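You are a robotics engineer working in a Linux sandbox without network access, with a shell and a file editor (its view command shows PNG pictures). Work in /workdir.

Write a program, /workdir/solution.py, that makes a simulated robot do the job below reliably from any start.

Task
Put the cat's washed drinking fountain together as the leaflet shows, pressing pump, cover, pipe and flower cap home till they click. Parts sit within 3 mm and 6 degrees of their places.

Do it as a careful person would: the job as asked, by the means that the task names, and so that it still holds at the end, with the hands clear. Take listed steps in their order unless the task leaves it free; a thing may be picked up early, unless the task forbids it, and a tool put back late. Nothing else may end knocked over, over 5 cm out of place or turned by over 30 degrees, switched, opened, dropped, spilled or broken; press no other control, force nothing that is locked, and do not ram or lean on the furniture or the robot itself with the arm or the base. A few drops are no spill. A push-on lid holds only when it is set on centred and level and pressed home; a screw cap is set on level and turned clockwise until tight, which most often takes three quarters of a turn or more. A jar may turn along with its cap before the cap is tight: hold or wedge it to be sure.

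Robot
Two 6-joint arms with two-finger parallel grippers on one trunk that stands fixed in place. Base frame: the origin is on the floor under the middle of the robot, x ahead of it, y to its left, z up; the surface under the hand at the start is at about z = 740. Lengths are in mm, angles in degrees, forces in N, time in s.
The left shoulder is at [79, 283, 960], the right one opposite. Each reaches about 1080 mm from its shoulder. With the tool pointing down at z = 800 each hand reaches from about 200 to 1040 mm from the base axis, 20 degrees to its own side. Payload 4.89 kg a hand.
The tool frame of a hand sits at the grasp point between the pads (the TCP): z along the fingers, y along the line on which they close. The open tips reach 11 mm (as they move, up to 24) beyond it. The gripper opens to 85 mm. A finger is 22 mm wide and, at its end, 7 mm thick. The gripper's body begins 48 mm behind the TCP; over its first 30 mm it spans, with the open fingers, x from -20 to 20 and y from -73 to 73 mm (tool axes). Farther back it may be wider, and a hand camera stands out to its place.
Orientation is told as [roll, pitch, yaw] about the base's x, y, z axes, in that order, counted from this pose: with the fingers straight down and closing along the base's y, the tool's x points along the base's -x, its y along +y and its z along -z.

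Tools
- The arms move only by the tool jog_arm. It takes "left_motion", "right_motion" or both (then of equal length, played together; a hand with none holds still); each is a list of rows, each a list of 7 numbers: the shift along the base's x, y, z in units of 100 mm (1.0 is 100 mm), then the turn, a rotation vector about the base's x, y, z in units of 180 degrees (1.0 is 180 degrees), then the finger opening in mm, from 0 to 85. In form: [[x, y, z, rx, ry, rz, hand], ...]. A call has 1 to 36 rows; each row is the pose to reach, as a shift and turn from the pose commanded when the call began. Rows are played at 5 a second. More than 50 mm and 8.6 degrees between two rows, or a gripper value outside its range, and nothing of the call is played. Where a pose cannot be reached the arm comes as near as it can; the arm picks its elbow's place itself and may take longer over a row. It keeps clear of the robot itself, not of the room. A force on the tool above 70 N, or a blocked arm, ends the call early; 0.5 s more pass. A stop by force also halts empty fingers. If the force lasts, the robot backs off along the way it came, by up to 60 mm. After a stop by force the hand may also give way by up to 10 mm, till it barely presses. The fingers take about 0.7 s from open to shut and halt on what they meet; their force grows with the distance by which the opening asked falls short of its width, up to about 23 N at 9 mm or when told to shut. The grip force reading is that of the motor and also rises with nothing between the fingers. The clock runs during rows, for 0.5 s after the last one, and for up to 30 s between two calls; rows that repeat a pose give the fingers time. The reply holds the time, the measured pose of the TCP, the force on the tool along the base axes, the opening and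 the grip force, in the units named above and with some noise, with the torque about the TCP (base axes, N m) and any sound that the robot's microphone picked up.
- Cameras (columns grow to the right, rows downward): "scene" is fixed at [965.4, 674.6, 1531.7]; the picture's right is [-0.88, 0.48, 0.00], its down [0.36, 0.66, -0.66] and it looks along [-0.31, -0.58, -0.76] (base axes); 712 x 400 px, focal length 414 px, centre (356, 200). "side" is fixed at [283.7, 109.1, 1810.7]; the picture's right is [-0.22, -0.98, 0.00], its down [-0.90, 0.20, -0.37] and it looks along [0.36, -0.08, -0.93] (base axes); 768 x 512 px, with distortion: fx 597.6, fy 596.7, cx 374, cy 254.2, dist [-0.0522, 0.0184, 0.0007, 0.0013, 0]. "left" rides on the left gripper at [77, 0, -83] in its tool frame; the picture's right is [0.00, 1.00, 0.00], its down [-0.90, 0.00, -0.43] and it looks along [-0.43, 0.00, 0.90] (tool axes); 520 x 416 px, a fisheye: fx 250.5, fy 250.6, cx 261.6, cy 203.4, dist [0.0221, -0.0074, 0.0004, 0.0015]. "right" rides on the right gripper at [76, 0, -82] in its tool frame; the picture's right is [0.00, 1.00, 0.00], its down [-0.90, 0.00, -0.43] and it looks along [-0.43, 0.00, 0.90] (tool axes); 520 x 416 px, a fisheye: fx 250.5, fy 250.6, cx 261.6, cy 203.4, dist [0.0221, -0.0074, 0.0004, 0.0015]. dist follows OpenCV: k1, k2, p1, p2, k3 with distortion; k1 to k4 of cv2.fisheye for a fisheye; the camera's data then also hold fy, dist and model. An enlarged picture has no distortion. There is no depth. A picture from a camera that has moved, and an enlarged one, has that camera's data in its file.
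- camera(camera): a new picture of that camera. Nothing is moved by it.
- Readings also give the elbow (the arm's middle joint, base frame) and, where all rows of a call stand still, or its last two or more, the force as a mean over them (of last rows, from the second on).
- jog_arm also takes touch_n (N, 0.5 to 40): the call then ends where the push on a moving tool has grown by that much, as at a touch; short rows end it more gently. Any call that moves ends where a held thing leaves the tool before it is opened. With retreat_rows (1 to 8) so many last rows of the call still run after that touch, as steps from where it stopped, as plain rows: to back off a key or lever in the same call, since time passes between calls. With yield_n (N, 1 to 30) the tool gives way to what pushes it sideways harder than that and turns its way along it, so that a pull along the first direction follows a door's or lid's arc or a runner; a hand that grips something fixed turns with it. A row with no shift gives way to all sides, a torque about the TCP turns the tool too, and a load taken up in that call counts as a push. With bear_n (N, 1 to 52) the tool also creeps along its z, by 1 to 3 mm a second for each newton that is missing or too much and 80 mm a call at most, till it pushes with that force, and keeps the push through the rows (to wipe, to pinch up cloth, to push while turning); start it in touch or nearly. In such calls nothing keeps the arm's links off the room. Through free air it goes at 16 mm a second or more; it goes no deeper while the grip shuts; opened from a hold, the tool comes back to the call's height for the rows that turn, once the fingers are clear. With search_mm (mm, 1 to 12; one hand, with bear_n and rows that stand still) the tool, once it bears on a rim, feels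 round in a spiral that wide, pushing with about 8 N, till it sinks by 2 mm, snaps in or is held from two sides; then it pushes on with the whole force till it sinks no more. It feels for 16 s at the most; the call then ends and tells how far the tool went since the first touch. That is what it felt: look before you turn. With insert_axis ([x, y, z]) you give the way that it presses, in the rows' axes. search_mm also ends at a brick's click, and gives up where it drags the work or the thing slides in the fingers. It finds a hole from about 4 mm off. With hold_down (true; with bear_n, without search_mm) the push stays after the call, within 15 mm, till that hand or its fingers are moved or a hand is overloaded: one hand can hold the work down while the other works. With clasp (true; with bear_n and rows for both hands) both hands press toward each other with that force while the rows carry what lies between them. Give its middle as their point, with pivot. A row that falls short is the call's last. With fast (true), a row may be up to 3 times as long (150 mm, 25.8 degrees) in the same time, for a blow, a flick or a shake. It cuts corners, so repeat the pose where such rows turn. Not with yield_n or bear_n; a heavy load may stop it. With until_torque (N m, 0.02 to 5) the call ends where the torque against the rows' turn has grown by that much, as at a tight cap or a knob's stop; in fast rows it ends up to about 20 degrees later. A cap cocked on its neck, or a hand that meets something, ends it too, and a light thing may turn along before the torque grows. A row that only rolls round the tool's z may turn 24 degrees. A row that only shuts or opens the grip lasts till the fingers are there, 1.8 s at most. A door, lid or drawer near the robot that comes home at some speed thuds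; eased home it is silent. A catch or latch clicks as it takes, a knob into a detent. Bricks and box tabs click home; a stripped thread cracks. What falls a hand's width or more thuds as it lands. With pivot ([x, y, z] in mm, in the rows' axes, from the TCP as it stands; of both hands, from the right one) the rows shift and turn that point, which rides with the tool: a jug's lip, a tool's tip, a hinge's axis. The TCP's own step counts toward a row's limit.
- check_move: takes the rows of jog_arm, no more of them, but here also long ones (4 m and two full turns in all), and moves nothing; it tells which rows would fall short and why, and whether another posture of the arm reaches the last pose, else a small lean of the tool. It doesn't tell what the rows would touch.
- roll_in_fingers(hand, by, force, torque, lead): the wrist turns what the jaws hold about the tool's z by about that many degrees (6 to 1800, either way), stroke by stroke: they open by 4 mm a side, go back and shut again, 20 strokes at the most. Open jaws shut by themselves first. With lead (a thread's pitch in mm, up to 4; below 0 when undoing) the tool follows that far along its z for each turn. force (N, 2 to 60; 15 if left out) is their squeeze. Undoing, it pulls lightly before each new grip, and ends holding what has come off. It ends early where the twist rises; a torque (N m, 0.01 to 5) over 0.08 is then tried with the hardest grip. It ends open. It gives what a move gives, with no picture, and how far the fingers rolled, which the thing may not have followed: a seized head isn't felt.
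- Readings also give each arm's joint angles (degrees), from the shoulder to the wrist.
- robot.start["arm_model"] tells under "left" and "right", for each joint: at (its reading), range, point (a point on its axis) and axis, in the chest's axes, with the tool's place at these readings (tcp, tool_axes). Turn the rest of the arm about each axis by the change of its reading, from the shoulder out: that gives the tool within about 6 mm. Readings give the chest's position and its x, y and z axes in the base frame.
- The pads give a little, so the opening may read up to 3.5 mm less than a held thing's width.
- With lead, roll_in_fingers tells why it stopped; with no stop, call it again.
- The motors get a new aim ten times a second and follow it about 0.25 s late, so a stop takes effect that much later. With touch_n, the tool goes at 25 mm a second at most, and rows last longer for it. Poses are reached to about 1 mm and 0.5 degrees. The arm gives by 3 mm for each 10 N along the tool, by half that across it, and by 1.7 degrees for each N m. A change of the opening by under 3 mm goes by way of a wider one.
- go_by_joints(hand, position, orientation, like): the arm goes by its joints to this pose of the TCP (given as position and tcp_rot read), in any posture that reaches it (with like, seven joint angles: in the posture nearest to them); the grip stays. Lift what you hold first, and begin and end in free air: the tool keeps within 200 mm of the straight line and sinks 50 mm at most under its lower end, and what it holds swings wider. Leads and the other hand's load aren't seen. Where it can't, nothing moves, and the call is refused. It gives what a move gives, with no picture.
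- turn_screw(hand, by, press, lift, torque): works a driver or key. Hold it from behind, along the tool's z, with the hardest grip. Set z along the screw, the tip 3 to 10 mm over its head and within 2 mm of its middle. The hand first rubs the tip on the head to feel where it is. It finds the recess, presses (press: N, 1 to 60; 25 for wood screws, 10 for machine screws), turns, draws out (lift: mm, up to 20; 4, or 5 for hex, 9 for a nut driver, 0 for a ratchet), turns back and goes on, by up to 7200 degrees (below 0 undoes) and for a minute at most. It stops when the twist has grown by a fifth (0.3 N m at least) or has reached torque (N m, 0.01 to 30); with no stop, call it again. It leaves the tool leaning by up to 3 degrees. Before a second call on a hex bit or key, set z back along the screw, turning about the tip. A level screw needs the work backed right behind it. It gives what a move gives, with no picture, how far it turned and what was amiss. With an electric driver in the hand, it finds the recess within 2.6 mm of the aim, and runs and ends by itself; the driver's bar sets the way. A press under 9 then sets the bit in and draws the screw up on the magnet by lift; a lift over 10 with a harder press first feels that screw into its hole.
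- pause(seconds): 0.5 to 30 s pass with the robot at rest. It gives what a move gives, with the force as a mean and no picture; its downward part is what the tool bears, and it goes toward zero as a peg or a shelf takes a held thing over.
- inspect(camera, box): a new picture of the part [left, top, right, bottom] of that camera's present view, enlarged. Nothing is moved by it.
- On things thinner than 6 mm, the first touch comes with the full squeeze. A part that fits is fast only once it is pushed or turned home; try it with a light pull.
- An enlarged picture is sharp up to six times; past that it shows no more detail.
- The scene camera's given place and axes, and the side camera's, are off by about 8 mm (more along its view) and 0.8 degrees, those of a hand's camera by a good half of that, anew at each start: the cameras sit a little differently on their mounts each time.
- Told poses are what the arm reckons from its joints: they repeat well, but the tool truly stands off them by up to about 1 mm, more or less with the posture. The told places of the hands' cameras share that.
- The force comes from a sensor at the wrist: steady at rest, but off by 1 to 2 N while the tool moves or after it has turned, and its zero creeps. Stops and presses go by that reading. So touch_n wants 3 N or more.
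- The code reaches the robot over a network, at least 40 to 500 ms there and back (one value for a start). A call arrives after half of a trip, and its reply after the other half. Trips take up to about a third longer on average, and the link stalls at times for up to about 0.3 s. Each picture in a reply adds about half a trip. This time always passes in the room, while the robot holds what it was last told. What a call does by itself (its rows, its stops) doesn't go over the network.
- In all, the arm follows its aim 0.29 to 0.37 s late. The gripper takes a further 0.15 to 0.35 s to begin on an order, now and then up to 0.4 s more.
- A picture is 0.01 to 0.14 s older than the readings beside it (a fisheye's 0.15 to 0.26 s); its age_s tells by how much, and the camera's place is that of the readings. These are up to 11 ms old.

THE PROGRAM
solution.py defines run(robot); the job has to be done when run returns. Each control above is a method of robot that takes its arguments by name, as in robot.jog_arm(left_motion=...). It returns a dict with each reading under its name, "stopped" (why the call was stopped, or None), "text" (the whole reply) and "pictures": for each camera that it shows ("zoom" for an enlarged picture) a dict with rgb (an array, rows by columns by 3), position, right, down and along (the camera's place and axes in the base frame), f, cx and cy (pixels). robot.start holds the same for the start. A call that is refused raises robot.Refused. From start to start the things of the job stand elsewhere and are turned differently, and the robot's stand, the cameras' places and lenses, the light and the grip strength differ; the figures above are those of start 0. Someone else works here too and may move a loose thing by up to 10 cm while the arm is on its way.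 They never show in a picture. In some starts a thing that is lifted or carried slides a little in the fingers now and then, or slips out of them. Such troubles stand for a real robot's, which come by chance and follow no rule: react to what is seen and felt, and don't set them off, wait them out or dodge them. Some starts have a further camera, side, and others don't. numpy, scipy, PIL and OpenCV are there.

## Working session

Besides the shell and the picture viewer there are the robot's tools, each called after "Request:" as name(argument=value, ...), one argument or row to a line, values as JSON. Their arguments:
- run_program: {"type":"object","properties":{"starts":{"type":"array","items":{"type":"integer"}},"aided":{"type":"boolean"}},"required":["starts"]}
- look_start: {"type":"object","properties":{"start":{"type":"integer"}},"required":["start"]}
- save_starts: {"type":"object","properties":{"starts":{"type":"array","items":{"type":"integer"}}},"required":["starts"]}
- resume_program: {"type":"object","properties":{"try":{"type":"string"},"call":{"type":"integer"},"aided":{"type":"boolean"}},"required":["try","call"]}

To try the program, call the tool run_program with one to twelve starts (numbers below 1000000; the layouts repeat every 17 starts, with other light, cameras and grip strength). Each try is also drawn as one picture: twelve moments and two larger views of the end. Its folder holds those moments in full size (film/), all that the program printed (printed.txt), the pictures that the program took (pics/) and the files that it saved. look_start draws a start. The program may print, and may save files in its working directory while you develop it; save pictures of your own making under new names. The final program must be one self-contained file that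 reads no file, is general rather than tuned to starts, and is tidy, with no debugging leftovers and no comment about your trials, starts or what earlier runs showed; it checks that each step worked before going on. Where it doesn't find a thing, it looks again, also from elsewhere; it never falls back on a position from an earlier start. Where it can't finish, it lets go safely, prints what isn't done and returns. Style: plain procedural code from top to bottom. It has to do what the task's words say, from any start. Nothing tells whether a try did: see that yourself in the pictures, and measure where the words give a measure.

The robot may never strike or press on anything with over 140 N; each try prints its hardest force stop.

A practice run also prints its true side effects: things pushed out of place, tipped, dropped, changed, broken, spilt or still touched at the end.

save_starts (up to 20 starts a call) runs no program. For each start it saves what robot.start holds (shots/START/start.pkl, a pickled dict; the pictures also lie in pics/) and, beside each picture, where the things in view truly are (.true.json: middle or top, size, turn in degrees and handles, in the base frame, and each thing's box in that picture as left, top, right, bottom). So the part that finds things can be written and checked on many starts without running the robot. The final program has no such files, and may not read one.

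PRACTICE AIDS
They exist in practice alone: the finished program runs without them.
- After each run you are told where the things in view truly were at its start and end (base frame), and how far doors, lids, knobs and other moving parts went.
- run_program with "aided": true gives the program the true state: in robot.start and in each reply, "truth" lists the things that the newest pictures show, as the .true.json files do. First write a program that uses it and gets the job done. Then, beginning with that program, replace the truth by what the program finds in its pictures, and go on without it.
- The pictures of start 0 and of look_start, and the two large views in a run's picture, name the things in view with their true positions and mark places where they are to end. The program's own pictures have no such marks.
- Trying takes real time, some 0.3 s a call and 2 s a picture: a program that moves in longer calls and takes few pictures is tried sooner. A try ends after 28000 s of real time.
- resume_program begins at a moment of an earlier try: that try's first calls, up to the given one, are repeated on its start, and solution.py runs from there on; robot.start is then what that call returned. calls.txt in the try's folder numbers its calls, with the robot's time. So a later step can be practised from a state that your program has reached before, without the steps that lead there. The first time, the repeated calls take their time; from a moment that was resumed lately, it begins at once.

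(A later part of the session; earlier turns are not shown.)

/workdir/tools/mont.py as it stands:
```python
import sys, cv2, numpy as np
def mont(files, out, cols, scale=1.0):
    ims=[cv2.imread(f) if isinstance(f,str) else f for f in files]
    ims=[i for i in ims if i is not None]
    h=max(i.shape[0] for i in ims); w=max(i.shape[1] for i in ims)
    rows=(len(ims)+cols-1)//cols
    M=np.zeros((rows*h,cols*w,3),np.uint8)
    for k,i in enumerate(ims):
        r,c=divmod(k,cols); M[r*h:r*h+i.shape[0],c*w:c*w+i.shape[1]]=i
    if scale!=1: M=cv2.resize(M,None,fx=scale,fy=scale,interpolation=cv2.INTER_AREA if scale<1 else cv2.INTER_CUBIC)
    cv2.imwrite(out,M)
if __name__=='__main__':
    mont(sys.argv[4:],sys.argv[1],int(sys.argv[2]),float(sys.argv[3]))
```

```bash
cd /workdir; grep -v -e found -e calibrated runs/008_start0/log.txt | sed 's/np.float64//g' | cut -c1-190
```

```text
[35 52s] checkpoint survey
[35 52s]   truth fountain bowl [684.0, -55.0, 788.0] [752.0, 824.0] tilt 0 yaw -135.0 bowl [684.0, -55.0, 788.0]
[35 52s] plan motor left 8.8 lean ((-15.001418849969571), array([-0.95,  0.26,  0.  ])) set ((-30.141491361715744), array([-0.,  0.,  0.])) 53.9
[37 73s] loose motor 0.83 [711.6  160.72 753.37] 0.0
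[39 75s] loose motor 0.84 [712.05 160.83 752.86] 0.0
[41 80s]    jog {'touch_n': 6} F [0.0, -0.3, -0.1] w 54.4 z 783.3 {}
[42 82s] gripped motor 39.7 23.1 miss [ 0.37 -0.33  0.1 ]
[45 86s] held motor 0.86 [ 0.57 -0.49 30.98] moved [ 0.2  -0.64  0.55] [-0.03 -0.11 -0.  ]
[47 89s] sight bowl 0.52 [0.3  0.34 0.02] [684.03 -56.15 753.58]
[49 92s] held motor 0.85 [ 0.52 -0.56 31.05] moved [-0.05 -0.06  0.07] [ 0.05 -0.01  0.  ]
[50 94s] settle [0.04 0.05 0.  ] [-0.23 -0.02  0.  ]
[50 94s] above motor [-0.05  0.08  6.57]
[51 97s]    jog {'touch_n': 5} F [-1.6, -1.7, 2.4] w 39.7 z 789.7 {'heard': 'snap'}
[51 97s] down motor False -0.93 [-0.56 -0.35]
[55 104s] placed motor 0.88 [-0.65  0.09  0.04] 0.2
[55 104s] checkpoint motor
[55 104s]   truth pump motor [684.0, -54.0, 771.0] [758.0, 784.0] tilt 0 yaw -98.0 bowl [684.0, -54.0, 788.0]
[55 104s] plan impeller left 17.6 lean ((-3.7520222389129065), array([-0.1, -2.8,  0. ])) set ((-30.141491361715726), array([-0.,  0.,  0.])) 35.9
[57 107s] loose impeller 0.69 [650.18 182.17 755.2 ] 0.0
[59 109s] loose impeller 0.64 [649.71 182.26 755.19] 0.0
[61 114s]    jog {'touch_n': 6} F [0.2, -0.2, 0.1] w 35.5 z 797.4 {}
[62 116s] gripped impeller 22.1 23.0 miss [-0.23 -0.07 -0.32]
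[65 120s] held impeller 0.59 [-1.19 -0.22 44.12] moved [-1.05 -0.34  1.91] [-0.71  1.82 -0.  ]
[67 123s] sight bowl 0.56 [-0.32 -0.19 -0.21] [683.71 -56.34 753.36]
[67 123s] mate motor 0.69 [-0.32  0.25 -0.07] [ 0.11  0.26 -0.  ]
[69 125s] held impeller 0.61 [-0.8  -0.18 43.39] moved [ 0.4   0.04 -0.74] [ 0.1  -0.36  0.  ]
[70 128s] settle [-0.52 -0.16 -0.  ] [-0.04 -0.07 -0.  ]
[71 130s] settle [0.78 0.34 0.  ] [-0.04 -0.07 -0.  ]
[72 132s] settle [-0.32 -0.56  0.  ] [-0.04 -0.07 -0.  ]
[72 132s] above impeller [ 0.26  0.59 18.59]
[73 134s]    jog {'touch_n': 5} F [0.1, -0.5, -1.0] w 22.1 z 825.8 {'stopped': 'stopped in row 8 (left hand): the force on the tool changed by as much'}
[73 134s] down impeller True 13.1 [-0.18  0.13]
[77 140s] placed impeller 0.7 [-0.28 -0.42 -0.16] 0.4
[77 140s] checkpoint impeller
[77 140s]   truth pump impeller [684.0, -55.0, 779.0] [766.0, 792.0] tilt 0 yaw 52.0 bowl [684.0, -54.0, 788.0]
[77 140s] plan cover left 21.9 lean ((-29.814615537662426), array([-24.64, -24.8 ,   0.  ])) set ((-30.160295653741333), array([-0.,  0.,  0.])) 53.7
[79 144s] loose cover 0.8 [540.42  96.47 753.58] 35.0
[81 147s] loose cover 0.77 [541.44  95.39 752.39] 34.7
[83 152s]    jog {'touch_n': 6} F [-0.2, -0.3, -0.2] w 54.1 z 773.9 {}
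[84 154s] gripped cover 39.7 22.4 miss [0.01 0.36 0.61]
[87 158s] held cover 0.74 [ 1.11 -0.48 26.  ] moved [ 0.95 -0.18 -0.2 ] [ 0.01 -0.58 -0.  ]
[89 161s] sight bowl 0.53 [-0.1   0.08 -0.06] [683.62 -56.26 753.3 ]
[89 161s] mate motor 0.52 [-0.29  0.26 -0.03] [ 0.24  0.45 -0.  ]
[91 164s] held cover 0.81 [ 1.05 -0.53 26.01] moved [-0.06 -0.05  0.01] [ 0.02 -0.15 -0.  ]
[92 166s] settle [-0.16  0.52 -0.  ] [ 0.02 -0.04  0.  ]
[93 168s] settle [-0.16  0.02  0.  ] [ 0.02 -0.04  0.  ]
[93 168s] above cover [ 0.14 -0.02 15.9 ]
[94 172s]    jog {'touch_n': 5} F [0.2, -0.4, 1.1] w 39.7 z 807.5 {'stopped': 'stopped in row 13 (left hand): the force on the tool changed by as muc', 'heard': 'snap'}
[94 172s] down cover True 0.2 [-0.16  0.18]
[98 178s] placed cover 0.86 [0.02 0.32 1.2 ] 0.1
[98 178s] checkpoint cover
[98 178s]   truth pump cover [684.0, -54.0, 794.0] [780.0, 807.0] tilt 0 yaw 144.0 bowl [684.0, -54.0, 788.0]
[98 178s] plan sleeve left 0.4 lean ((-45.00020654764993), array([-0.53,  0.11,  0.  ])) set ((-30.141491361715737), array([-0.,  0.,  0.])) 72.7
[100 181s] loose sleeve 0.88 [439.77 -43.79 753.81] 0.0
[102 184s] loose sleeve 0.83 [439.97 -44.24 752.74] 0.0
[104 189s]    jog {'touch_n': 6} F [-0.3, 0.1, -0.8] w 73.3 z 782.0 {}
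[105 191s] gripped sleeve 58.9 22.0 miss [0.15 0.12 0.4 ]
[108 195s] held sleeve 0.82 [ 0.71 -0.47 29.51] moved [ 0.75 -0.24  0.25] [ 0.27 -0.18 -0.  ]
[110 198s] sight bowl 0.52 [0.2  0.43 0.38] [683.82 -55.83 753.68]
[110 198s] mate cover 0.59 [ 0.48 -0.37  0.03] [ 0.1   0.05 -0.  ]
[112 201s] held sleeve 0.84 [ 0.71 -0.51 29.51] moved [ 0.   -0.04 -0.  ] [0.01 0.01 0.  ]
[113 203s] settle [0.07 0.   0.  ] [0.12 0.05 0.  ]
[113 203s] above sleeve [-0.05 -0.07 36.91]
[114 206s]    jog {'touch_n': 5} F [-0.1, 0.1, -0.9] w 58.9 z 824.2 {'stopped': 'stopped in row 8 (left hand): the force on the tool changed by as much'}
[114 206s] down sleeve True 31.01 [ 0.45 -0.27]
[118 211s] placed sleeve 0.82 [ 0.22 -0.21 -0.2 ] 0.1
[118 211s] checkpoint sleeve
[118 211s]   truth foam sleeve [684.0, -54.0, 777.0] [762.0, 792.0] tilt 0 yaw -85.0 bowl [684.0, -54.0, 788.0]
[118 211s] plan pipe left 0.2 lean ((-45.00056463671265), array([ 0.09, -0.04,  0.  ])) set ((-30.141491361715737), array([-0.,  0.,  0.])) 32
[120 215s] loose pipe 0.7 [ 397.77 -120.17  753.42] 0.1
[122 217s] loose pipe 0.72 [ 397.55 -120.29  753.01] 0.1
[124 222s]    jog {'touch_n': 6} F [-0.2, -0.1, 0.3] w 32.3 z 829.2 {}
[125 224s] gripped pipe 17.3 22.5 miss [0.09 0.1  0.09]
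[128 228s] held pipe 0.59 [ 0.09 -0.33 76.53] moved [0.2  0.23 0.34] [-0.46 -0.66 -0.  ]
[130 231s] sight bowl 0.61 [ 0.05  0.01 -0.12] [683.87 -55.81 753.56]
[130 231s] mate cover 0.64 [-0.01 -0.01 -0.02] [ 0.05  0.06 -0.  ]
[132 234s] held pipe 0.53 [ 0.17 -0.41 76.34] moved [ 0.07 -0.08 -0.19] [ 0.02 -0.09  0.  ]
[133 236s] settle [ 0.01  0.32 -0.  ] [ 0.17 -0.08 -0.  ]
[133 236s] above pipe [-0.12 -0.54 14.32]
[134 239s]    jog {'touch_n': 5} F [0.1, 0.3, -0.5] w 17.3 z 882.9 {'stopped': 'stopped in row 9 (left hand): the force on the tool changed by as much'}
[134 239s] down pipe True 9.02 [-0.12 -0.44]
[135 243s]    jog {'touch_n': 10} F [-0.9, 0.6, 7.0] w 17.3 z 873.9 {'heard': 'snap, pop'}
[135 243s] press pipe 10 0.01
[139 249s] placed pipe 0.62 [ 0.14 -0.28 -0.34] 0.2
[139 249s] checkpoint pipe
[139 249s]   truth riser pipe [684.0, -54.0, 838.0] [796.0, 880.0] tilt 0 yaw -120.0 bowl [684.0, -54.0, 788.0]
[139 249s] plan tray left 14.9 lean ((-6.616039993190436), array([-0.08, -0.08,  0.  ])) set ((-60.14149136171576), array([-0.,  0.,  0.])) 41.9
[141 252s] loose tray 0.75 [858.27  92.59 753.75] 0.0
[143 255s] loose tray 0.67 [858.62  92.84 753.38] 0.0
[145 259s]    jog {'touch_n': 6} F [-0.4, -0.4, 0.0] w 42.2 z 786.7 {}
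[146 262s] gripped tray 28.2 22.8 miss [-0.41  0.06 -0.41]
[149 265s] held tray 0.66 [-0.03 -0.42 33.8 ] moved [ 0.19 -0.25  0.48] [-0.14 -0.08  0.  ]
[151 269s] sight bowl 0.57 [ 0.02 -0.59 -0.34] [683.89 -56.41 753.22]
[151 269s] mate pipe 0.69 [-0.04 -0.06  0.05] [ 0.11 -0.13  0.  ]
[153 272s] held tray 0.71 [-0.07 -0.35 33.86] moved [-0.04  0.07  0.06] [ 0.17 -0.02 -0.  ]
[154 274s] settle [-0.27  0.11  0.  ] [-0.06 -0.06  0.07]
[154 274s] above tray [ 0.24 -0.08 80.93]
[155 281s]    jog {'touch_n': 5} F [-0.2, 0.2, -0.4] w 28.2 z 838.7 {'stopped': 'stopped in row 28 (left hand): the force on the tool changed by as muc'}
[155 281s] down tray True 1.63 [ 0.39 -0.55]
[159 287s] placed tray 0.29 [-0.96  2.39  7.72] 1.6
[159 287s] checkpoint tray
[159 287s]   truth filter tray [685.0, -55.0, 813.0] [804.0, 823.0] tilt 0 yaw 105.0 bowl [684.0, -54.0, 788.0]
[159 287s] plan pod left 17.1 lean ((-60.00027265228836), array([ 0.52, -1.08,  0.  ])) set ((-30.141491361715737), array([-0.,  0.,  0.])) 59.8
[161 291s] loose pod 0.58 [ 324.79 -158.44  754.08] 0.0
[163 294s] loose pod 0.69 [ 325.05 -158.65  753.21] 0.0
[165 298s]    jog {'touch_n': 6} F [0.0, 0.1, 0.4] w 60.2 z 781.1 {}
[166 300s] gripped pod 46.1 22.8 miss [-0.33 -0.07  0.15]
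[169 304s] held pod 0.7 [ 0.41 -0.5  28.59] moved [ 0.62 -0.46  0.7 ] [-0.11  0.03  0.  ]
[171 308s] sight bowl 0.65 [-0.15  0.48 -0.01] [683.74 -55.92 753.2 ]
[171 308s] mate tray 0.55 [ 1.11 -0.95  0.55] [ 0.82 -0.53  0.  ]
[173 311s] held pod 0.53 [ 0.38 -0.55 28.64] moved [-0.04 -0.05  0.05] [ 0.11 -0.03 -0.  ]
[174 313s] settle [-0.3   0.15 -0.  ] [-0.07  0.1   0.  ]
[174 313s] above pod [ 0.35 -0.11 10.26]
[175 316s]    jog {'touch_n': 5} F [-0.6, 0.0, 0.3] w 46.1 z 836.5 {'stopped': 'stopped in row 12 (left hand): the force on the tool changed by as muc'}
[175 316s] down pod True 1.66 [ 0.25 -0.21]
[179 322s] placed pod 0.6 [ 0.45 -0.07  2.02] 0.5
[179 322s] checkpoint pod
[179 322s]   truth carbon filter pod [677.0, 252.0, 755.0] [739.0, 770.0] tilt 20 yaw 39.0 bowl [684.0, -54.0, 788.0]
[179 322s]   truth carbon filter pod [839.0, 392.0, 747.0] [740.0, 755.0] tilt 0 yaw -130.0 bowl [684.0, -54.0, 788.0]
[179 322s]   truth carbon filter pod [718.0, -88.0, 814.0] [807.0, 822.0] tilt 0 yaw 173.0 bowl [684.0, -54.0, 788.0]
[179 322s] plan pod left 25.0 lean ((29.999030539480078), array([ 4.72, -8.15,  0.  ])) set ((-15.141491361715735), array([-2.09, -7.72,  0.  ])) 59.8
[181 327s] loose pod 0.55 [839.62 390.1  741.91] 0.0
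[183 330s] loose pod 0.73 [840.1  390.18 741.48] 0.1
[185 334s]    jog {'touch_n': 6} F [0.2, 0.1, -0.4] w 60.5 z 770.8 {}
[186 337s] gripped pod 46.1 22.6 miss [0.75 0.4  0.16]
[189 340s] held pod 0.7 [ 4.4  -0.51 29.76] moved [-0.31 -0.59  0.81] [ 0.22 -0.05 -0.03]
[191 345s] sight bowl 0.7 [-0.14  0.14  0.42] [683.61 -55.78 753.62]
[191 345s] mate tray 0.56 [-0.05 -0.11  0.37] [ 0.75 -0.33  0.  ]
[193 348s] held pod 0.77 [ 4.4  -0.5  29.78] moved [-0.    0.01  0.02] [-0.07 -0.02  0.01]
[194 350s] settle [0.41 0.19 0.  ] [-0.23 -0.03  0.  ]
[195 352s] settle [ 0.11 -0.21  0.  ] [-0.2   0.07  0.  ]
[195 352s] above pod [-0.07  0.32  9.67]
[196 356s]    jog {'touch_n': 5} F [0.1, -0.2, 0.8] w 46.1 z 838.1 {'stopped': 'stopped in row 12 (left hand): the force on the tool changed by as muc'}
[196 356s] down pod True 1.38 [0.35 0.11]
[200 361s] placed pod 0.67 [0.13 0.11 1.74] 0.3
[200 361s] checkpoint pod
[200 361s]   truth carbon filter pod [677.0, 252.0, 755.0] [739.0, 770.0] tilt 20 yaw 39.0 bowl [684.0, -54.0, 788.0]
[200 361s]   truth carbon filter pod [641.0, -67.0, 814.0] [807.0, 822.0] tilt 0 yaw -175.0 bowl [684.0, -54.0, 788.0]
[200 361s]   truth carbon filter pod [718.0, -88.0, 814.0] [807.0, 822.0] tilt 0 yaw 173.0 bowl [684.0, -54.0, 788.0]
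[200 361s] plan pod left 31.9 lean ((-46.52729621265956), array([-2.94, -2.79,  0.  ])) set ((73.77300688390328), array([-15.36,   4.47,   0.  ])) 59.8
[202 367s] loose pod 0.57 [679.97 248.77 750.24] 26.2
[204 369s] loose pod 0.68 [679.28 248.82 748.34] 20.2
[206 374s]    jog {'touch_n': 6} F [-0.2, -0.1, -0.3] w 60.5 z 776.9 {}
[207 376s] gripped pod 45.4 22.7 miss [ 0.48 -0.07 -0.1 ]
[210 380s] held pod 0.64 [-6.67 -0.36 29.25] moved [ 0.36 -0.19  0.07] [-0.47 -0.08 -0.13]
[212 385s] sight bowl 0.72 [-0.07  0.24 -0.67] [683.53 -55.54 752.95]
[212 385s] mate tray 0.32 [-3.82 -1.02  0.04] [ 0.36 -0.45  0.  ]
[214 388s] held pod 0.65 [-6.63 -0.3  29.21] moved [ 0.03  0.06 -0.04] [0.04 0.17 0.01]
[215 391s] settle [ 0.26  0.29 -0.  ] [-0.13 -0.03  0.07]
[215 391s] above pod [-0.28 -0.22 10.13]
[216 393s]    jog {'touch_n': 5} F [-0.4, 0.1, 0.5] w 45.4 z 842.4 {'stopped': 'stopped in row 8 (left hand): the force on the tool changed by as much'}
[216 393s] down pod True 6.53 [-0.28 -0.02]
[220 399s] placed pod 0.66 [-1.52 -0.12  5.14] 7.3
[220 399s] checkpoint pod
[220 399s]   truth carbon filter pod [694.0, -12.0, 817.0] [806.0, 829.0] tilt 8 yaw 158.0 bowl [684.0, -54.0, 788.0]
[220 399s]   truth carbon filter pod [641.0, -67.0, 814.0] [807.0, 822.0] tilt 0 yaw -175.0 bowl [684.0, -54.0, 788.0]
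[220 399s]   truth carbon filter pod [718.0, -88.0, 814.0] [807.0, 822.0] tilt 0 yaw 173.0 bowl [684.0, -54.0, 788.0]
[220 399s] plan lid left 4.1 lean ((-45.010417094289195), array([-0.04,  0.05,  0.  ])) set ((-30.141491361715737), array([-0.,  0.,  0.])) 43.9
[222 405s] loose lid 0.83 [ 540.38 -203.35  754.02] 0.0
[224 407s] loose lid 0.69 [ 540.56 -203.6   753.55] 0.0
[226 412s]    jog {'touch_n': 6} F [0.3, 0.1, 0.1] w 44.5 z 788.6 {}
[227 414s] gripped lid 28.8 22.5 miss [0.35 0.5  0.59]
[230 418s] held lid 0.64 [ 0.63 -0.37 35.43] moved [0.74 0.02 0.37] [ 0.01 -0.1   0.  ]
[232 422s] sight bowl 0.59 [-0.04 -0.01  0.11] [683.49 -55.55 753.06]
[232 422s] mate pipe 0.41 [ 0.79 -0.35 -0.01] [ 0.01 -0.15  0.  ]
[234 425s] held lid 0.6 [ 0.57 -0.35 35.44] moved [-0.05  0.02  0.01] [-0.03  0.05 -0.  ]
[235 427s] settle [ 0.04 -0.1   0.  ] [ 0.1   0.23 -0.44]
[235 427s] above lid [ 0.1   0.03 63.81]
[236 433s]    jog {'touch_n': 5} F [-0.2, 0.6, 0.2] w 28.8 z 856.9 {'stopped': 'stopped in row 24 (left hand): the force on the tool changed by as muc'}
[236 433s] down lid True 1.41 [ 0.43 -0.61]
[240 439s] placed lid 0.85 [ 0.4  -0.23  1.88] 1.5
[240 439s] checkpoint lid
[240 439s]   truth fountain lid [685.0, -55.0, 833.0] [817.0, 849.0] tilt 2 yaw -119.0 bowl [684.0, -54.0, 788.0]
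[240 439s] plan collar left 22.8 lean ((16.517361741929424), array([-7.84, -3.39,  0.  ])) set ((-64.17240721091997), array([-14.4 ,  -6.97,   0.  ])) 40
[242 443s] loose collar 0.84 [911.36 276.35 753.05] 17.4
[244 446s] loose collar 0.83 [911.45 276.88 752.71] 17.2
[246 450s]    jog {'touch_n': 6} F [-0.2, -0.1, 0.2] w 40.3 z 782.4 {}
[247 452s] gripped collar 25.9 22.6 miss [-0.15  0.26 -0.32]
[250 456s] held collar 0.75 [ 6.21 -0.46 29.67] moved [-0.23 -0.54 -0.26] [ 0.09 -0.06 -0.03]
[252 460s] sight lid 0.63 [1.3  0.12 1.86] [685.4  -55.86 821.91]
[252 460s] mate pipe 0.51 [-0.64  0.28 -0.06] [ 0.01 -0.2   0.  ]
[254 463s] held collar 0.79 [ 6.73 -0.55 29.08] moved [ 0.52 -0.09 -0.59] [ 0.37  0.36 -0.1 ]
[255 466s] settle [ 0.2  -0.17 -0.  ] [-0.09 -0.16  0.33]
[255 466s] above collar [-0.29  0.21 38.28]
[256 468s]    jog {'touch_n': 5} F [-0.3, 0.1, 0.1] w 25.9 z 909.5 {'stopped': 'stopped in row 9 (left hand): the force on the tool changed by as much'}
[256 468s] down collar True 31.78 [ 0.01 -0.59]
[260 474s] placed collar 0.69 [-0.25 -1.2  -0.34] 1.5
[260 474s] checkpoint collar
[260 474s]   truth leaf collar [692.0, -57.0, 853.0] [845.0, 861.0] tilt 2 yaw -15.0 bowl [684.0, -54.0, 788.0]
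[260 474s] plan ring left 9.8 lean ((-53.836003795613415), array([-0.19, -0.64,  0.  ])) set ((-30.141491361715776), array([-0.,  0.,  0.])) 40
[262 478s] loose ring 0.64 [ 398.22 -278.09  755.32] 0.0
[264 480s] loose ring 0.63 [ 398.52 -277.9   754.32] 0.1
[266 485s]    jog {'touch_n': 6} F [0.0, 0.0, -0.2] w 40.3 z 781.8 {}
[267 487s] gripped ring 25.9 22.8 miss [-0.01 -0.44 -0.5 ]
[270 490s] held ring 0.62 [ 0.47 -0.39 28.64] moved [ 0.11 -0.6   1.17] [ 0.06 -0.54 -0.  ]
[272 494s] sight lid 0.62 [-0.64 -0.06 -0.17] [684.76 -55.92 821.74]
[272 494s] mate pipe 0.45 [-0.07 -0.84 -0.07] [-0.09 -0.21  0.  ]
[274 497s] held ring 0.67 [ 0.12 -0.49 28.97] moved [-0.35 -0.1   0.33] [-0.08 -0.06 -0.  ]
[275 500s] settle [ 0.15 -0.04  0.  ] [-0.11  0.03 -0.2 ]
[275 500s] above ring [-0.13  0.1  23.89]
[276 503s]    jog {'touch_n': 5} F [-0.1, 0.4, 2.3] w 25.9 z 890.1 {}
[276 503s] down ring False -0.61 [ 0.19 -0.16]
[280 509s] placed ring 0.46 [ 0.62  0.52 -0.63] 1.5
[280 509s] checkpoint ring
[280 509s]   truth petal ring [685.0, -54.0, 867.0] [859.0, 875.0] tilt 2 yaw -75.0 bowl [684.0, -54.0, 788.0]
[280 509s] plan cap left 13.5 lean ((-14.999911987596388), array([ 0.03, -0.15,  0.  ])) set ((-30.141491361715744), array([-0.,  0.,  0.])) 39.9
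[282 513s] loose cap 0.89 [618.1  128.64 753.89] 0.0
[284 515s] loose cap 0.9 [618.05 128.61 753.33] 0.0
[286 520s]    jog {'touch_n': 6} F [-0.2, -0.2, -0.4] w 39.7 z 780.0 {}
[287 522s] gripped cap 25.6 23.3 miss [ 0.05 -0.02  0.19]
[290 526s] held cap 0.9 [-0.08 -0.37 26.46] moved [-0.12 -0.53 -0.21] [-0.54 -0.1   0.  ]
[292 529s] sight lid 0.63 [0.07 0.11 0.1 ] [684.83 -55.82 821.84]
[292 529s] mate pipe 0.46 [-0.43  0.02 -0.05] [-0.06 -0.09  0.  ]
[294 531s] held cap 0.81 [-0.06 -0.37 26.42] moved [ 0.02 -0.01 -0.04] [ 0.01  0.01 -0.  ]
[295 534s] settle [-0.33  0.14  0.  ] [-0.15 -0.02  0.  ]
[295 534s] above cap [ 0.32 -0.07  9.95]
[296 538s]    jog {'touch_n': 5} F [-0.6, 0.1, 0.6] w 25.6 z 900.8 {'stopped': 'stopped in row 12 (left hand): the force on the tool changed by as muc'}
[296 538s] down cap True -1.45 [ 0.52 -0.27]
[297 540s]    jog {'touch_n': 10} F [-0.1, 0.3, 1.3] w 25.6 z 900.6 {'stopped': 'stopped in row 10 (left hand): the force on the tool changed by as muc', 'heard': 'snap'}
[297 540s] press cap 10 -1.65
[301 546s] placed cap 0.87 [ 0.75 -0.27 -0.93] 0.4
[301 546s] checkpoint cap
[301 546s]   truth flower cap [685.0, -55.0, 881.0] [873.0, 889.0] tilt 0 yaw 31.0 bowl [684.0, -54.0, 788.0]
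```

View /workdir/runs/008_start0/film.png

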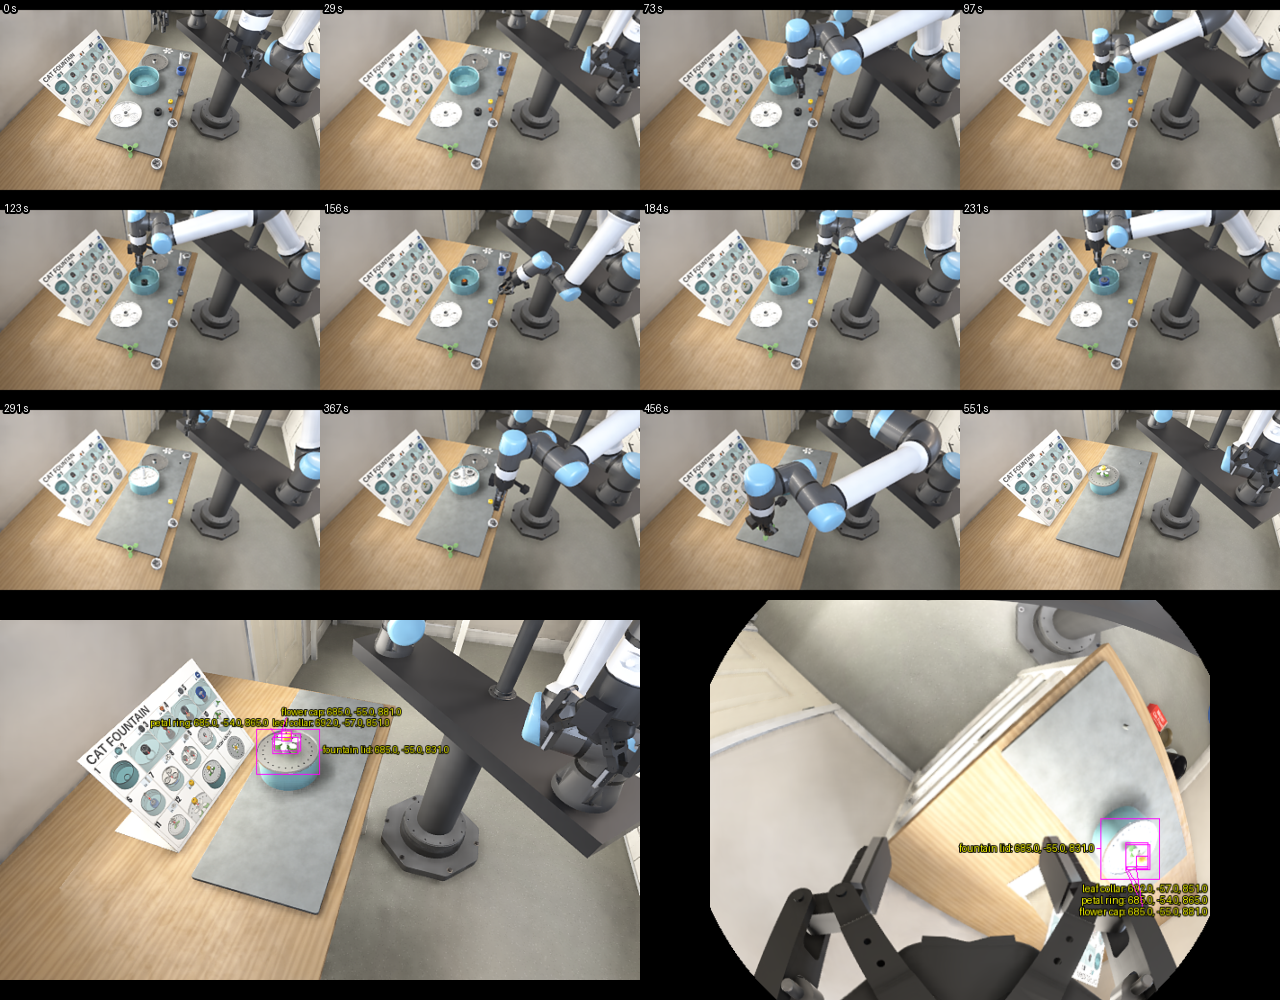

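```bash
cd /workdir; grep -e jog -e down -e press -e placed -e truth -e mate runs/008_start15/log.txt | grep -v "touch_n': 6" | sed 's/np.float64//g; s/(left hand).*much//; s/(left hand).*muc//' | cut -c1-150; ls runs/008_start0/s*.jpg | wc -l; python tools/mont.py v/a.png 8 0.42 $(ls runs/008_start0/s*.jpg | sed -n '13,60p')
```

```text
[35 51s]   truth fountain bowl [648.0, -90.0, 788.0] [752.0, 824.0] tilt 0 yaw -135.0 bowl [648.0, -90.0, 788.0]
[51 96s]    jog {'touch_n': 5} F [-0.1, 0.2, 2.3] w 38.9 z 788.4 {'heard': 'snap'}
[51 96s] down motor False -1.07 [ 0.04 -0.03]
[55 103s] placed motor 0.88 [-0.53 -0.38 -0.81] 0.1
[55 103s]   truth pump motor [648.0, -90.0, 771.0] [758.0, 784.0] tilt 0 yaw -150.0 bowl [648.0, -90.0, 788.0]
[67 123s] mate motor 0.66 [-0.24  0.14 -0.03] [ 0.03  0.16 -0.  ]
[73 135s]    jog {'touch_n': 5} F [1.0, -2.5, 0.8] w 21.6 z 810.4 {}
[73 135s] down impeller False -1.77 [ 0.91 -0.44]
[77 142s] placed impeller 0.7 [-0.19 -0.45 -1.19] 0.5
[77 142s]   truth pump impeller [648.0, -90.0, 779.0] [766.0, 792.0] tilt 0 yaw -179.0 bowl [648.0, -90.0, 788.0]
[89 164s] mate motor 0.6 [-0.1   0.05 -0.  ] [ 0.2   0.24 -0.  ]
[94 174s]    jog {'touch_n': 5} F [0.5, -0.2, 0.6] w 40.0 z 805.8 {'stopped': 'stopped in row 13 ', 'heard': 'snap'}
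[94 174s] down cover True 0.2 [0.48 0.26]
[98 181s] placed cover 0.85 [-0.47 -0.04  1.06] 0.1
[98 181s]   truth pump cover [648.0, -90.0, 794.0] [780.0, 807.0] tilt 0 yaw -79.0 bowl [648.0, -90.0, 788.0]
[110 202s] mate cover 0.59 [ 0.45 -0.01  0.06] [ 0.09  0.07 -0.  ]
[116 216s]    jog {'touch_n': 5} F [-0.3, 0.0, 0.0] w 58.0 z 789.5 {}
[116 216s] down sleeve False -1.78 [ 0.06 -0.12]
[120 222s] placed sleeve 0.83 [-0.59 -0.5  -0.04] 0.0
[120 222s]   truth foam sleeve [648.0, -91.0, 777.0] [762.0, 792.0] tilt 0 yaw 38.0 bowl [648.0, -90.0, 788.0]
[132 242s] mate cover 0.62 [-0.14 -0.05 -0.03] [ 0.14  0.04 -0.  ]
[137 253s]    jog {'touch_n': 5} F [-0.6, 0.1, 4.3] w 17.3 z 873.2 {'heard': 'snap, pop'}
[137 253s] down pipe False 0.06 [-0.14  0.38]
[141 259s] placed pipe 0.61 [-0.29  0.13  0.45] 0.2
[141 259s]   truth riser pipe [648.0, -90.0, 838.0] [796.0, 880.0] tilt 0 yaw -120.0 bowl [648.0, -90.0, 788.0]
[153 278s] mate pipe 0.74 [-0.14  0.19  0.02] [-0.07 -0.09  0.  ]
[157 290s]    jog {'touch_n': 5} F [0.5, -0.3, -0.1] w 26.6 z 841.9 {'stopped': 'stopped in row 28 '}
[157 290s] down tray True 1.54 [-0.05 -0.05]
[161 296s] placed tray 0.77 [-0.1  -0.42  2.04] 0.1
[161 296s]   truth filter tray [648.0, -90.0, 813.0] [804.0, 823.0] tilt 0 yaw -135.0 bowl [648.0, -90.0, 788.0]
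[173 317s] mate tray 0.61 [0.46 0.15 0.94] [ 0.39 -0.52  0.  ]
[177 326s]    jog {'touch_n': 5} F [-0.4, 0.5, 0.5] w 45.7 z 834.9 {'stopped': 'stopped in row 12 '}
[177 326s] down pod True 1.62 [ 0.08 -0.02]
[181 332s] placed pod 0.77 [-0.51 -0.33  2.26] 0.1
[181 332s]   truth carbon filter pod [845.0, 324.0, 747.0] [740.0, 755.0] tilt 0 yaw -100.0 bowl [648.0, -90.0, 788.0]
[181 332s]   truth carbon filter pod [681.0, -122.0, 814.0] [807.0, 822.0] tilt 0 yaw 137.0 bowl [648.0, -90.0, 788.0]
[181 332s]   truth carbon filter pod [250.0, -231.0, 759.0] [752.0, 767.0] tilt 0 yaw 53.0 bowl [648.0, -90.0, 788.0]
[193 354s] mate tray 0.71 [-0.12 -0.29  0.75] [ 0.04 -0.3   0.  ]
[197 363s]    jog {'touch_n': 5} F [0.2, 0.0, 1.3] w 46.1 z 837.3 {'stopped': 'stopped in row 12 '}
[197 363s] down pod True 1.51 [-0.02  0.14]
[201 369s] placed pod 0.7 [0.36 0.03 2.16] 0.2
[201 369s]   truth carbon filter pod [660.0, -45.0, 814.0] [807.0, 822.0] tilt 0 yaw -70.0 bowl [648.0, -90.0, 788.0]
[201 369s]   truth carbon filter pod [681.0, -122.0, 814.0] [807.0, 822.0] tilt 0 yaw 137.0 bowl [648.0, -90.0, 788.0]
[201 369s]   truth carbon filter pod [250.0, -231.0, 759.0] [752.0, 767.0] tilt 0 yaw 53.0 bowl [648.0, -90.0, 788.0]
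90
```

View /workdir/v/a.png

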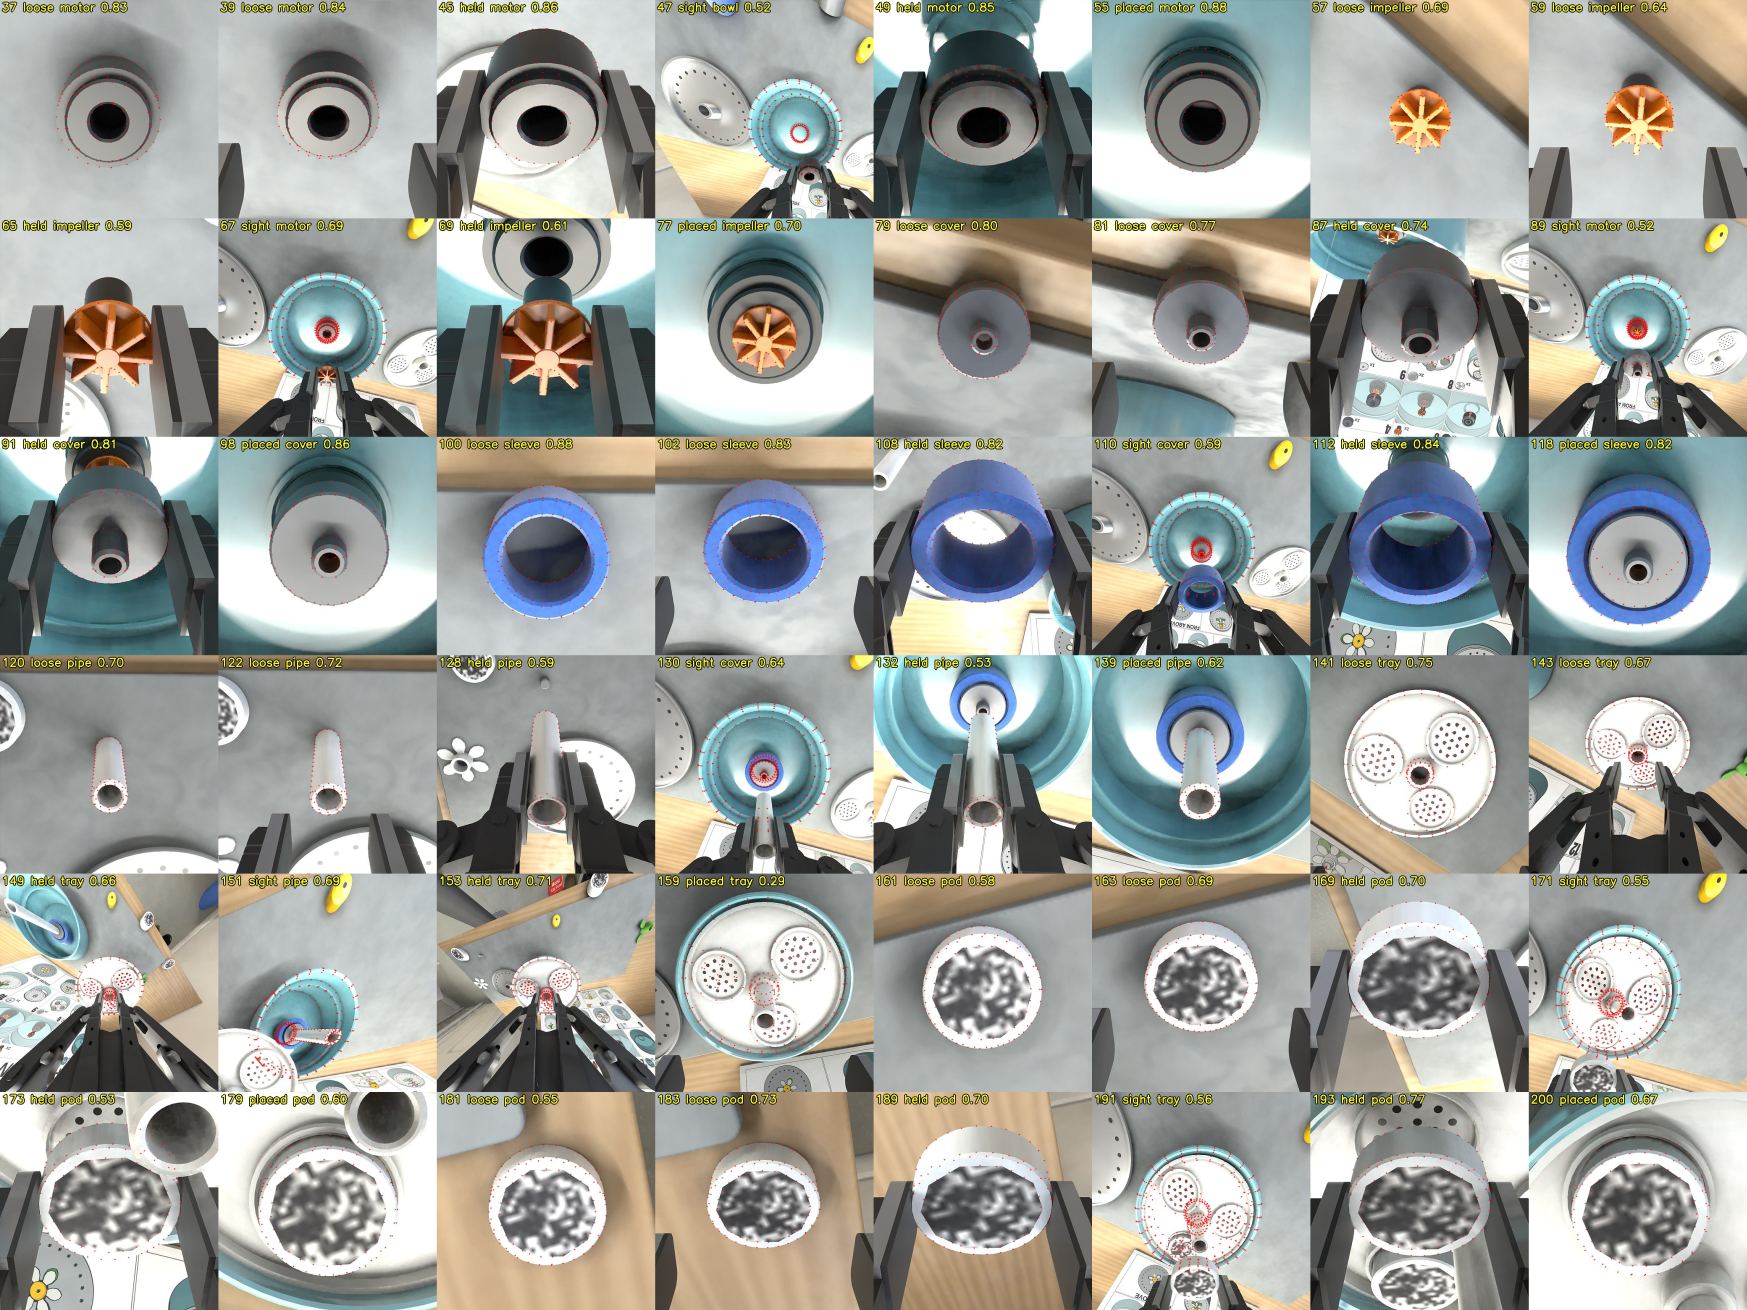

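```bash
cd /workdir; cat src/[1-5]_*.py > solution.py; cat >> solution.py <<'E'
def run(robot):
    f=open('log.txt','w')
    def T(r): return [(t['name'].split()[-1],t['foot_top_z'][0]) for t in r.get('truth',[]) if t['name'] in ('riser pipe','pump cover','fountain bowl','pump motor')]
    def J(dz,o=0,n=2,**k):
        r=robot.jog_arm(left_motion=[[0,0,dz*min(1,(i+1)/max(n-1,1))/100,0,0,0,o] for i in range(n)],**k)
        print(dz,r['left_position'],r['left_force'],r['left_moment'],r.get('heard'),(r['stopped'] or '')[:40],T(r),file=f,flush=True); return r
    J(-6,n=7); J(-4,n=5)
    for i in range(9):
        r=J(-0.7)
    robot.camera(camera='left')
    for i in range(10): J(1.0)
    print(T(robot.camera(camera='left')),file=f)
    J(10,n=6)
    print(T(robot.camera(camera='left')),file=f)
    f.close()
E
```

```text
(no output)
```

Request:
resume_program(
  try="runs/008_start15",
  call=136,
  aided=true,
)

```text
start 15: the program ran to its end; ended at 280 s after 25 calls; force stops 0; side effects: fountain riser is still touched; picture: runs/009_start15/film.png
truly, at the start (base frame, mm): pump impeller middle [542.0, 85.0, 765.0], turned -172.0 degrees; foam sleeve middle [395.0, -76.0, 767.0], turned 27.0 degrees; filter tray middle [805.0, 39.0, 761.0], turned -143.0 degrees; carbon filter pod middle [845.0, 324.0, 747.0], turned -100.0 degrees; carbon filter pod middle [471.0, 52.0, 754.0], turned 131.0 degrees; carbon filter pod middle [250.0, -231.0, 759.0], turned 53.0 degrees; fountain lid middle [506.0, -237.0, 765.0], turned -135.0 degrees; leaf collar middle [781.0, 242.0, 759.0], turned 150.0 degrees; petal ring middle [400.0, -371.0, 759.0], turned 178.0 degrees; pump motor middle [694.0, 123.0, 765.0], turned -135.0 degrees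; pump cover middle [501.0, -18.0, 765.0], turned -138.0 degrees; riser pipe middle [362.0, -154.0, 794.0], turned -135.0 degrees; flower cap middle [592.0, 66.0, 760.0], turned 26.0 degrees; fountain bowl middle [648.0, -90.0, 788.0], turned -135.0 degrees; fountain parts board middle [612.0, -53.0, 754.0], turned -135.0 degrees; cat fountain leaflet middle [885.0, -184.0, 873.0], turned -135.0 degrees
truly, at the end (base frame, mm): pump impeller middle [648.0, -90.0, 779.0], turned -179.0 degrees; foam sleeve middle [648.0, -90.0, 777.0], turned 38.0 degrees; filter tray middle [805.0, 39.0, 761.0], turned -143.0 degrees; carbon filter pod middle [845.0, 324.0, 747.0], turned -100.0 degrees; carbon filter pod middle [471.0, 52.0, 754.0], turned 131.0 degrees; carbon filter pod middle [250.0, -231.0, 759.0], turned 53.0 degrees; fountain lid middle [506.0, -237.0, 765.0], turned -135.0 degrees; leaf collar middle [781.0, 242.0, 759.0], turned 150.0 degrees; petal ring middle [400.0, -371.0, 759.0], turned 178.0 degrees; pump motor middle [648.0, -90.0, 771.0], turned -150.0 degrees; pump cover middle [648.0, -89.0, 811.0], turned -78.0 degrees; riser pipe middle [648.0, -90.0, 856.0], turned -120.0 degrees; flower cap middle [592.0, 66.0, 760.0], turned 26.0 degrees; fountain bowl middle [648.0, -90.0, 788.0], turned -135.0 degrees; fountain parts board middle [612.0, -53.0, 754.0], turned -135.0 degrees; cat fountain leaflet middle [885.0, -184.0, 873.0], turned -135.0 degrees
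```

```bash
cd /workdir; cat runs/009_start15/log.txt
```

```text
-6 [647.2, -89.7, 881.2] [-0.8, -0.8, 0.2] [0.04, -0.19, 0.01] None  [('motor', 758.0), ('cover', 780.0), ('pipe', 804.0), ('bowl', 752.0)]
-4 [647.5, -89.7, 877.5] [-1.0, -0.1, -0.1] [0.0, -0.16, 0.0] None  [('motor', 758.0), ('cover', 780.0), ('pipe', 800.0), ('bowl', 752.0)]
-0.7 [647.5, -89.7, 876.4] [-0.7, 0.0, 0.5] [0.0, -0.12, 0.0] None  [('motor', 758.0), ('cover', 780.0), ('pipe', 799.0), ('bowl', 752.0)]
-0.7 [647.6, -90.0, 875.2] [-0.9, -0.6, 0.5] [0.06, -0.14, -0.01] None  [('motor', 758.0), ('cover', 780.0), ('pipe', 798.0), ('bowl', 752.0)]
-0.7 [647.7, -90.0, 875.3] [-0.8, -0.2, 0.1] [0.01, -0.12, -0.01] None  [('motor', 758.0), ('cover', 780.0), ('pipe', 798.0), ('bowl', 752.0)]
-0.7 [647.6, -90.0, 874.6] [-0.7, -0.4, 0.5] [0.04, -0.12, -0.01] None  [('motor', 758.0), ('cover', 780.0), ('pipe', 797.0), ('bowl', 752.0)]
-0.7 [647.6, -90.0, 874.3] [-1.1, -0.5, 2.4] [0.06, -0.18, -0.02] None  [('motor', 758.0), ('cover', 780.0), ('pipe', 797.0), ('bowl', 752.0)]
-0.7 [647.6, -90.0, 874.3] [-1.2, -0.3, 2.7] [0.03, -0.19, -0.02] None  [('motor', 758.0), ('cover', 780.0), ('pipe', 797.0), ('bowl', 752.0)]
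-0.7 [647.3, -90.1, 873.3] [-0.9, -0.5, 3.0] [0.05, -0.2, -0.02] snap  [('motor', 758.0), ('cover', 780.0), ('pipe', 796.0), ('bowl', 752.0)]
-0.7 [647.3, -90.1, 873.3] [-1.4, -0.3, 4.6] [0.08, -0.2, -0.03] None  [('motor', 758.0), ('cover', 780.0), ('pipe', 796.0), ('bowl', 752.0)]
-0.7 [647.3, -90.1, 873.3] [-1.2, -0.1, 5.0] [0.04, -0.17, -0.03] None  [('motor', 758.0), ('cover', 780.0), ('pipe', 796.0), ('bowl', 752.0)]
1.0 [647.3, -90.1, 873.3] [-1.6, -0.2, 4.6] [0.05, -0.22, -0.03] None  [('motor', 758.0), ('cover', 780.0), ('pipe', 796.0), ('bowl', 752.0)]
1.0 [647.3, -90.1, 873.3] [-0.8, -0.3, 2.7] [0.05, -0.16, -0.03] None  [('motor', 758.0), ('cover', 780.0), ('pipe', 796.0), ('bowl', 752.0)]
1.0 [647.3, -90.1, 873.3] [-0.9, -0.5, 0.3] [0.05, -0.2, -0.03] None  [('motor', 758.0), ('cover', 780.0), ('pipe', 796.0), ('bowl', 752.0)]
1.0 [647.3, -90.1, 873.4] [-0.5, -0.6, -2.6] [0.05, -0.14, -0.04] None  [('motor', 758.0), ('cover', 780.0), ('pipe', 796.0), ('bowl', 752.0)]
1.0 [647.4, -90.1, 873.4] [-0.8, -0.4, -5.9] [0.03, -0.15, -0.04] None  [('motor', 758.0), ('cover', 780.0), ('pipe', 796.0), ('bowl', 752.0)]
1.0 [647.6, -89.1, 876.6] [-0.9, -0.3, -0.4] [0.03, -0.14, 0.0] pop  [('motor', 758.0), ('cover', 783.0), ('pipe', 800.0), ('bowl', 752.0)]
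1.0 [647.4, -89.2, 877.5] [-0.9, 0.0, -0.5] [-0.02, -0.14, -0.02] None  [('motor', 758.0), ('cover', 784.0), ('pipe', 800.0), ('bowl', 752.0)]
1.0 [647.3, -89.4, 878.9] [-1.2, 0.0, -0.7] [0.0, -0.18, -0.02] None  [('motor', 758.0), ('cover', 786.0), ('pipe', 802.0), ('bowl', 752.0)]
1.0 [647.4, -89.5, 879.8] [-0.4, -0.1, -0.5] [0.0, -0.1, -0.01] None  [('motor', 758.0), ('cover', 787.0), ('pipe', 803.0), ('bowl', 752.0)]
1.0 [647.4, -89.2, 881.0] [-0.9, -0.3, -0.2] [0.03, -0.17, -0.02] None  [('motor', 758.0), ('cover', 788.0), ('pipe', 804.0), ('bowl', 752.0)]
[('motor', 758.0), ('cover', 788.0), ('pipe', 804.0), ('bowl', 752.0)]
10 [647.7, -89.7, 891.1] [-0.8, -0.3, -0.7] [0.03, -0.12, -0.03] None  [('motor', 758.0), ('cover', 798.0), ('pipe', 814.0), ('bowl', 752.0)]
[('motor', 758.0), ('cover', 798.0), ('pipe', 814.0), ('bowl', 752.0)]
```

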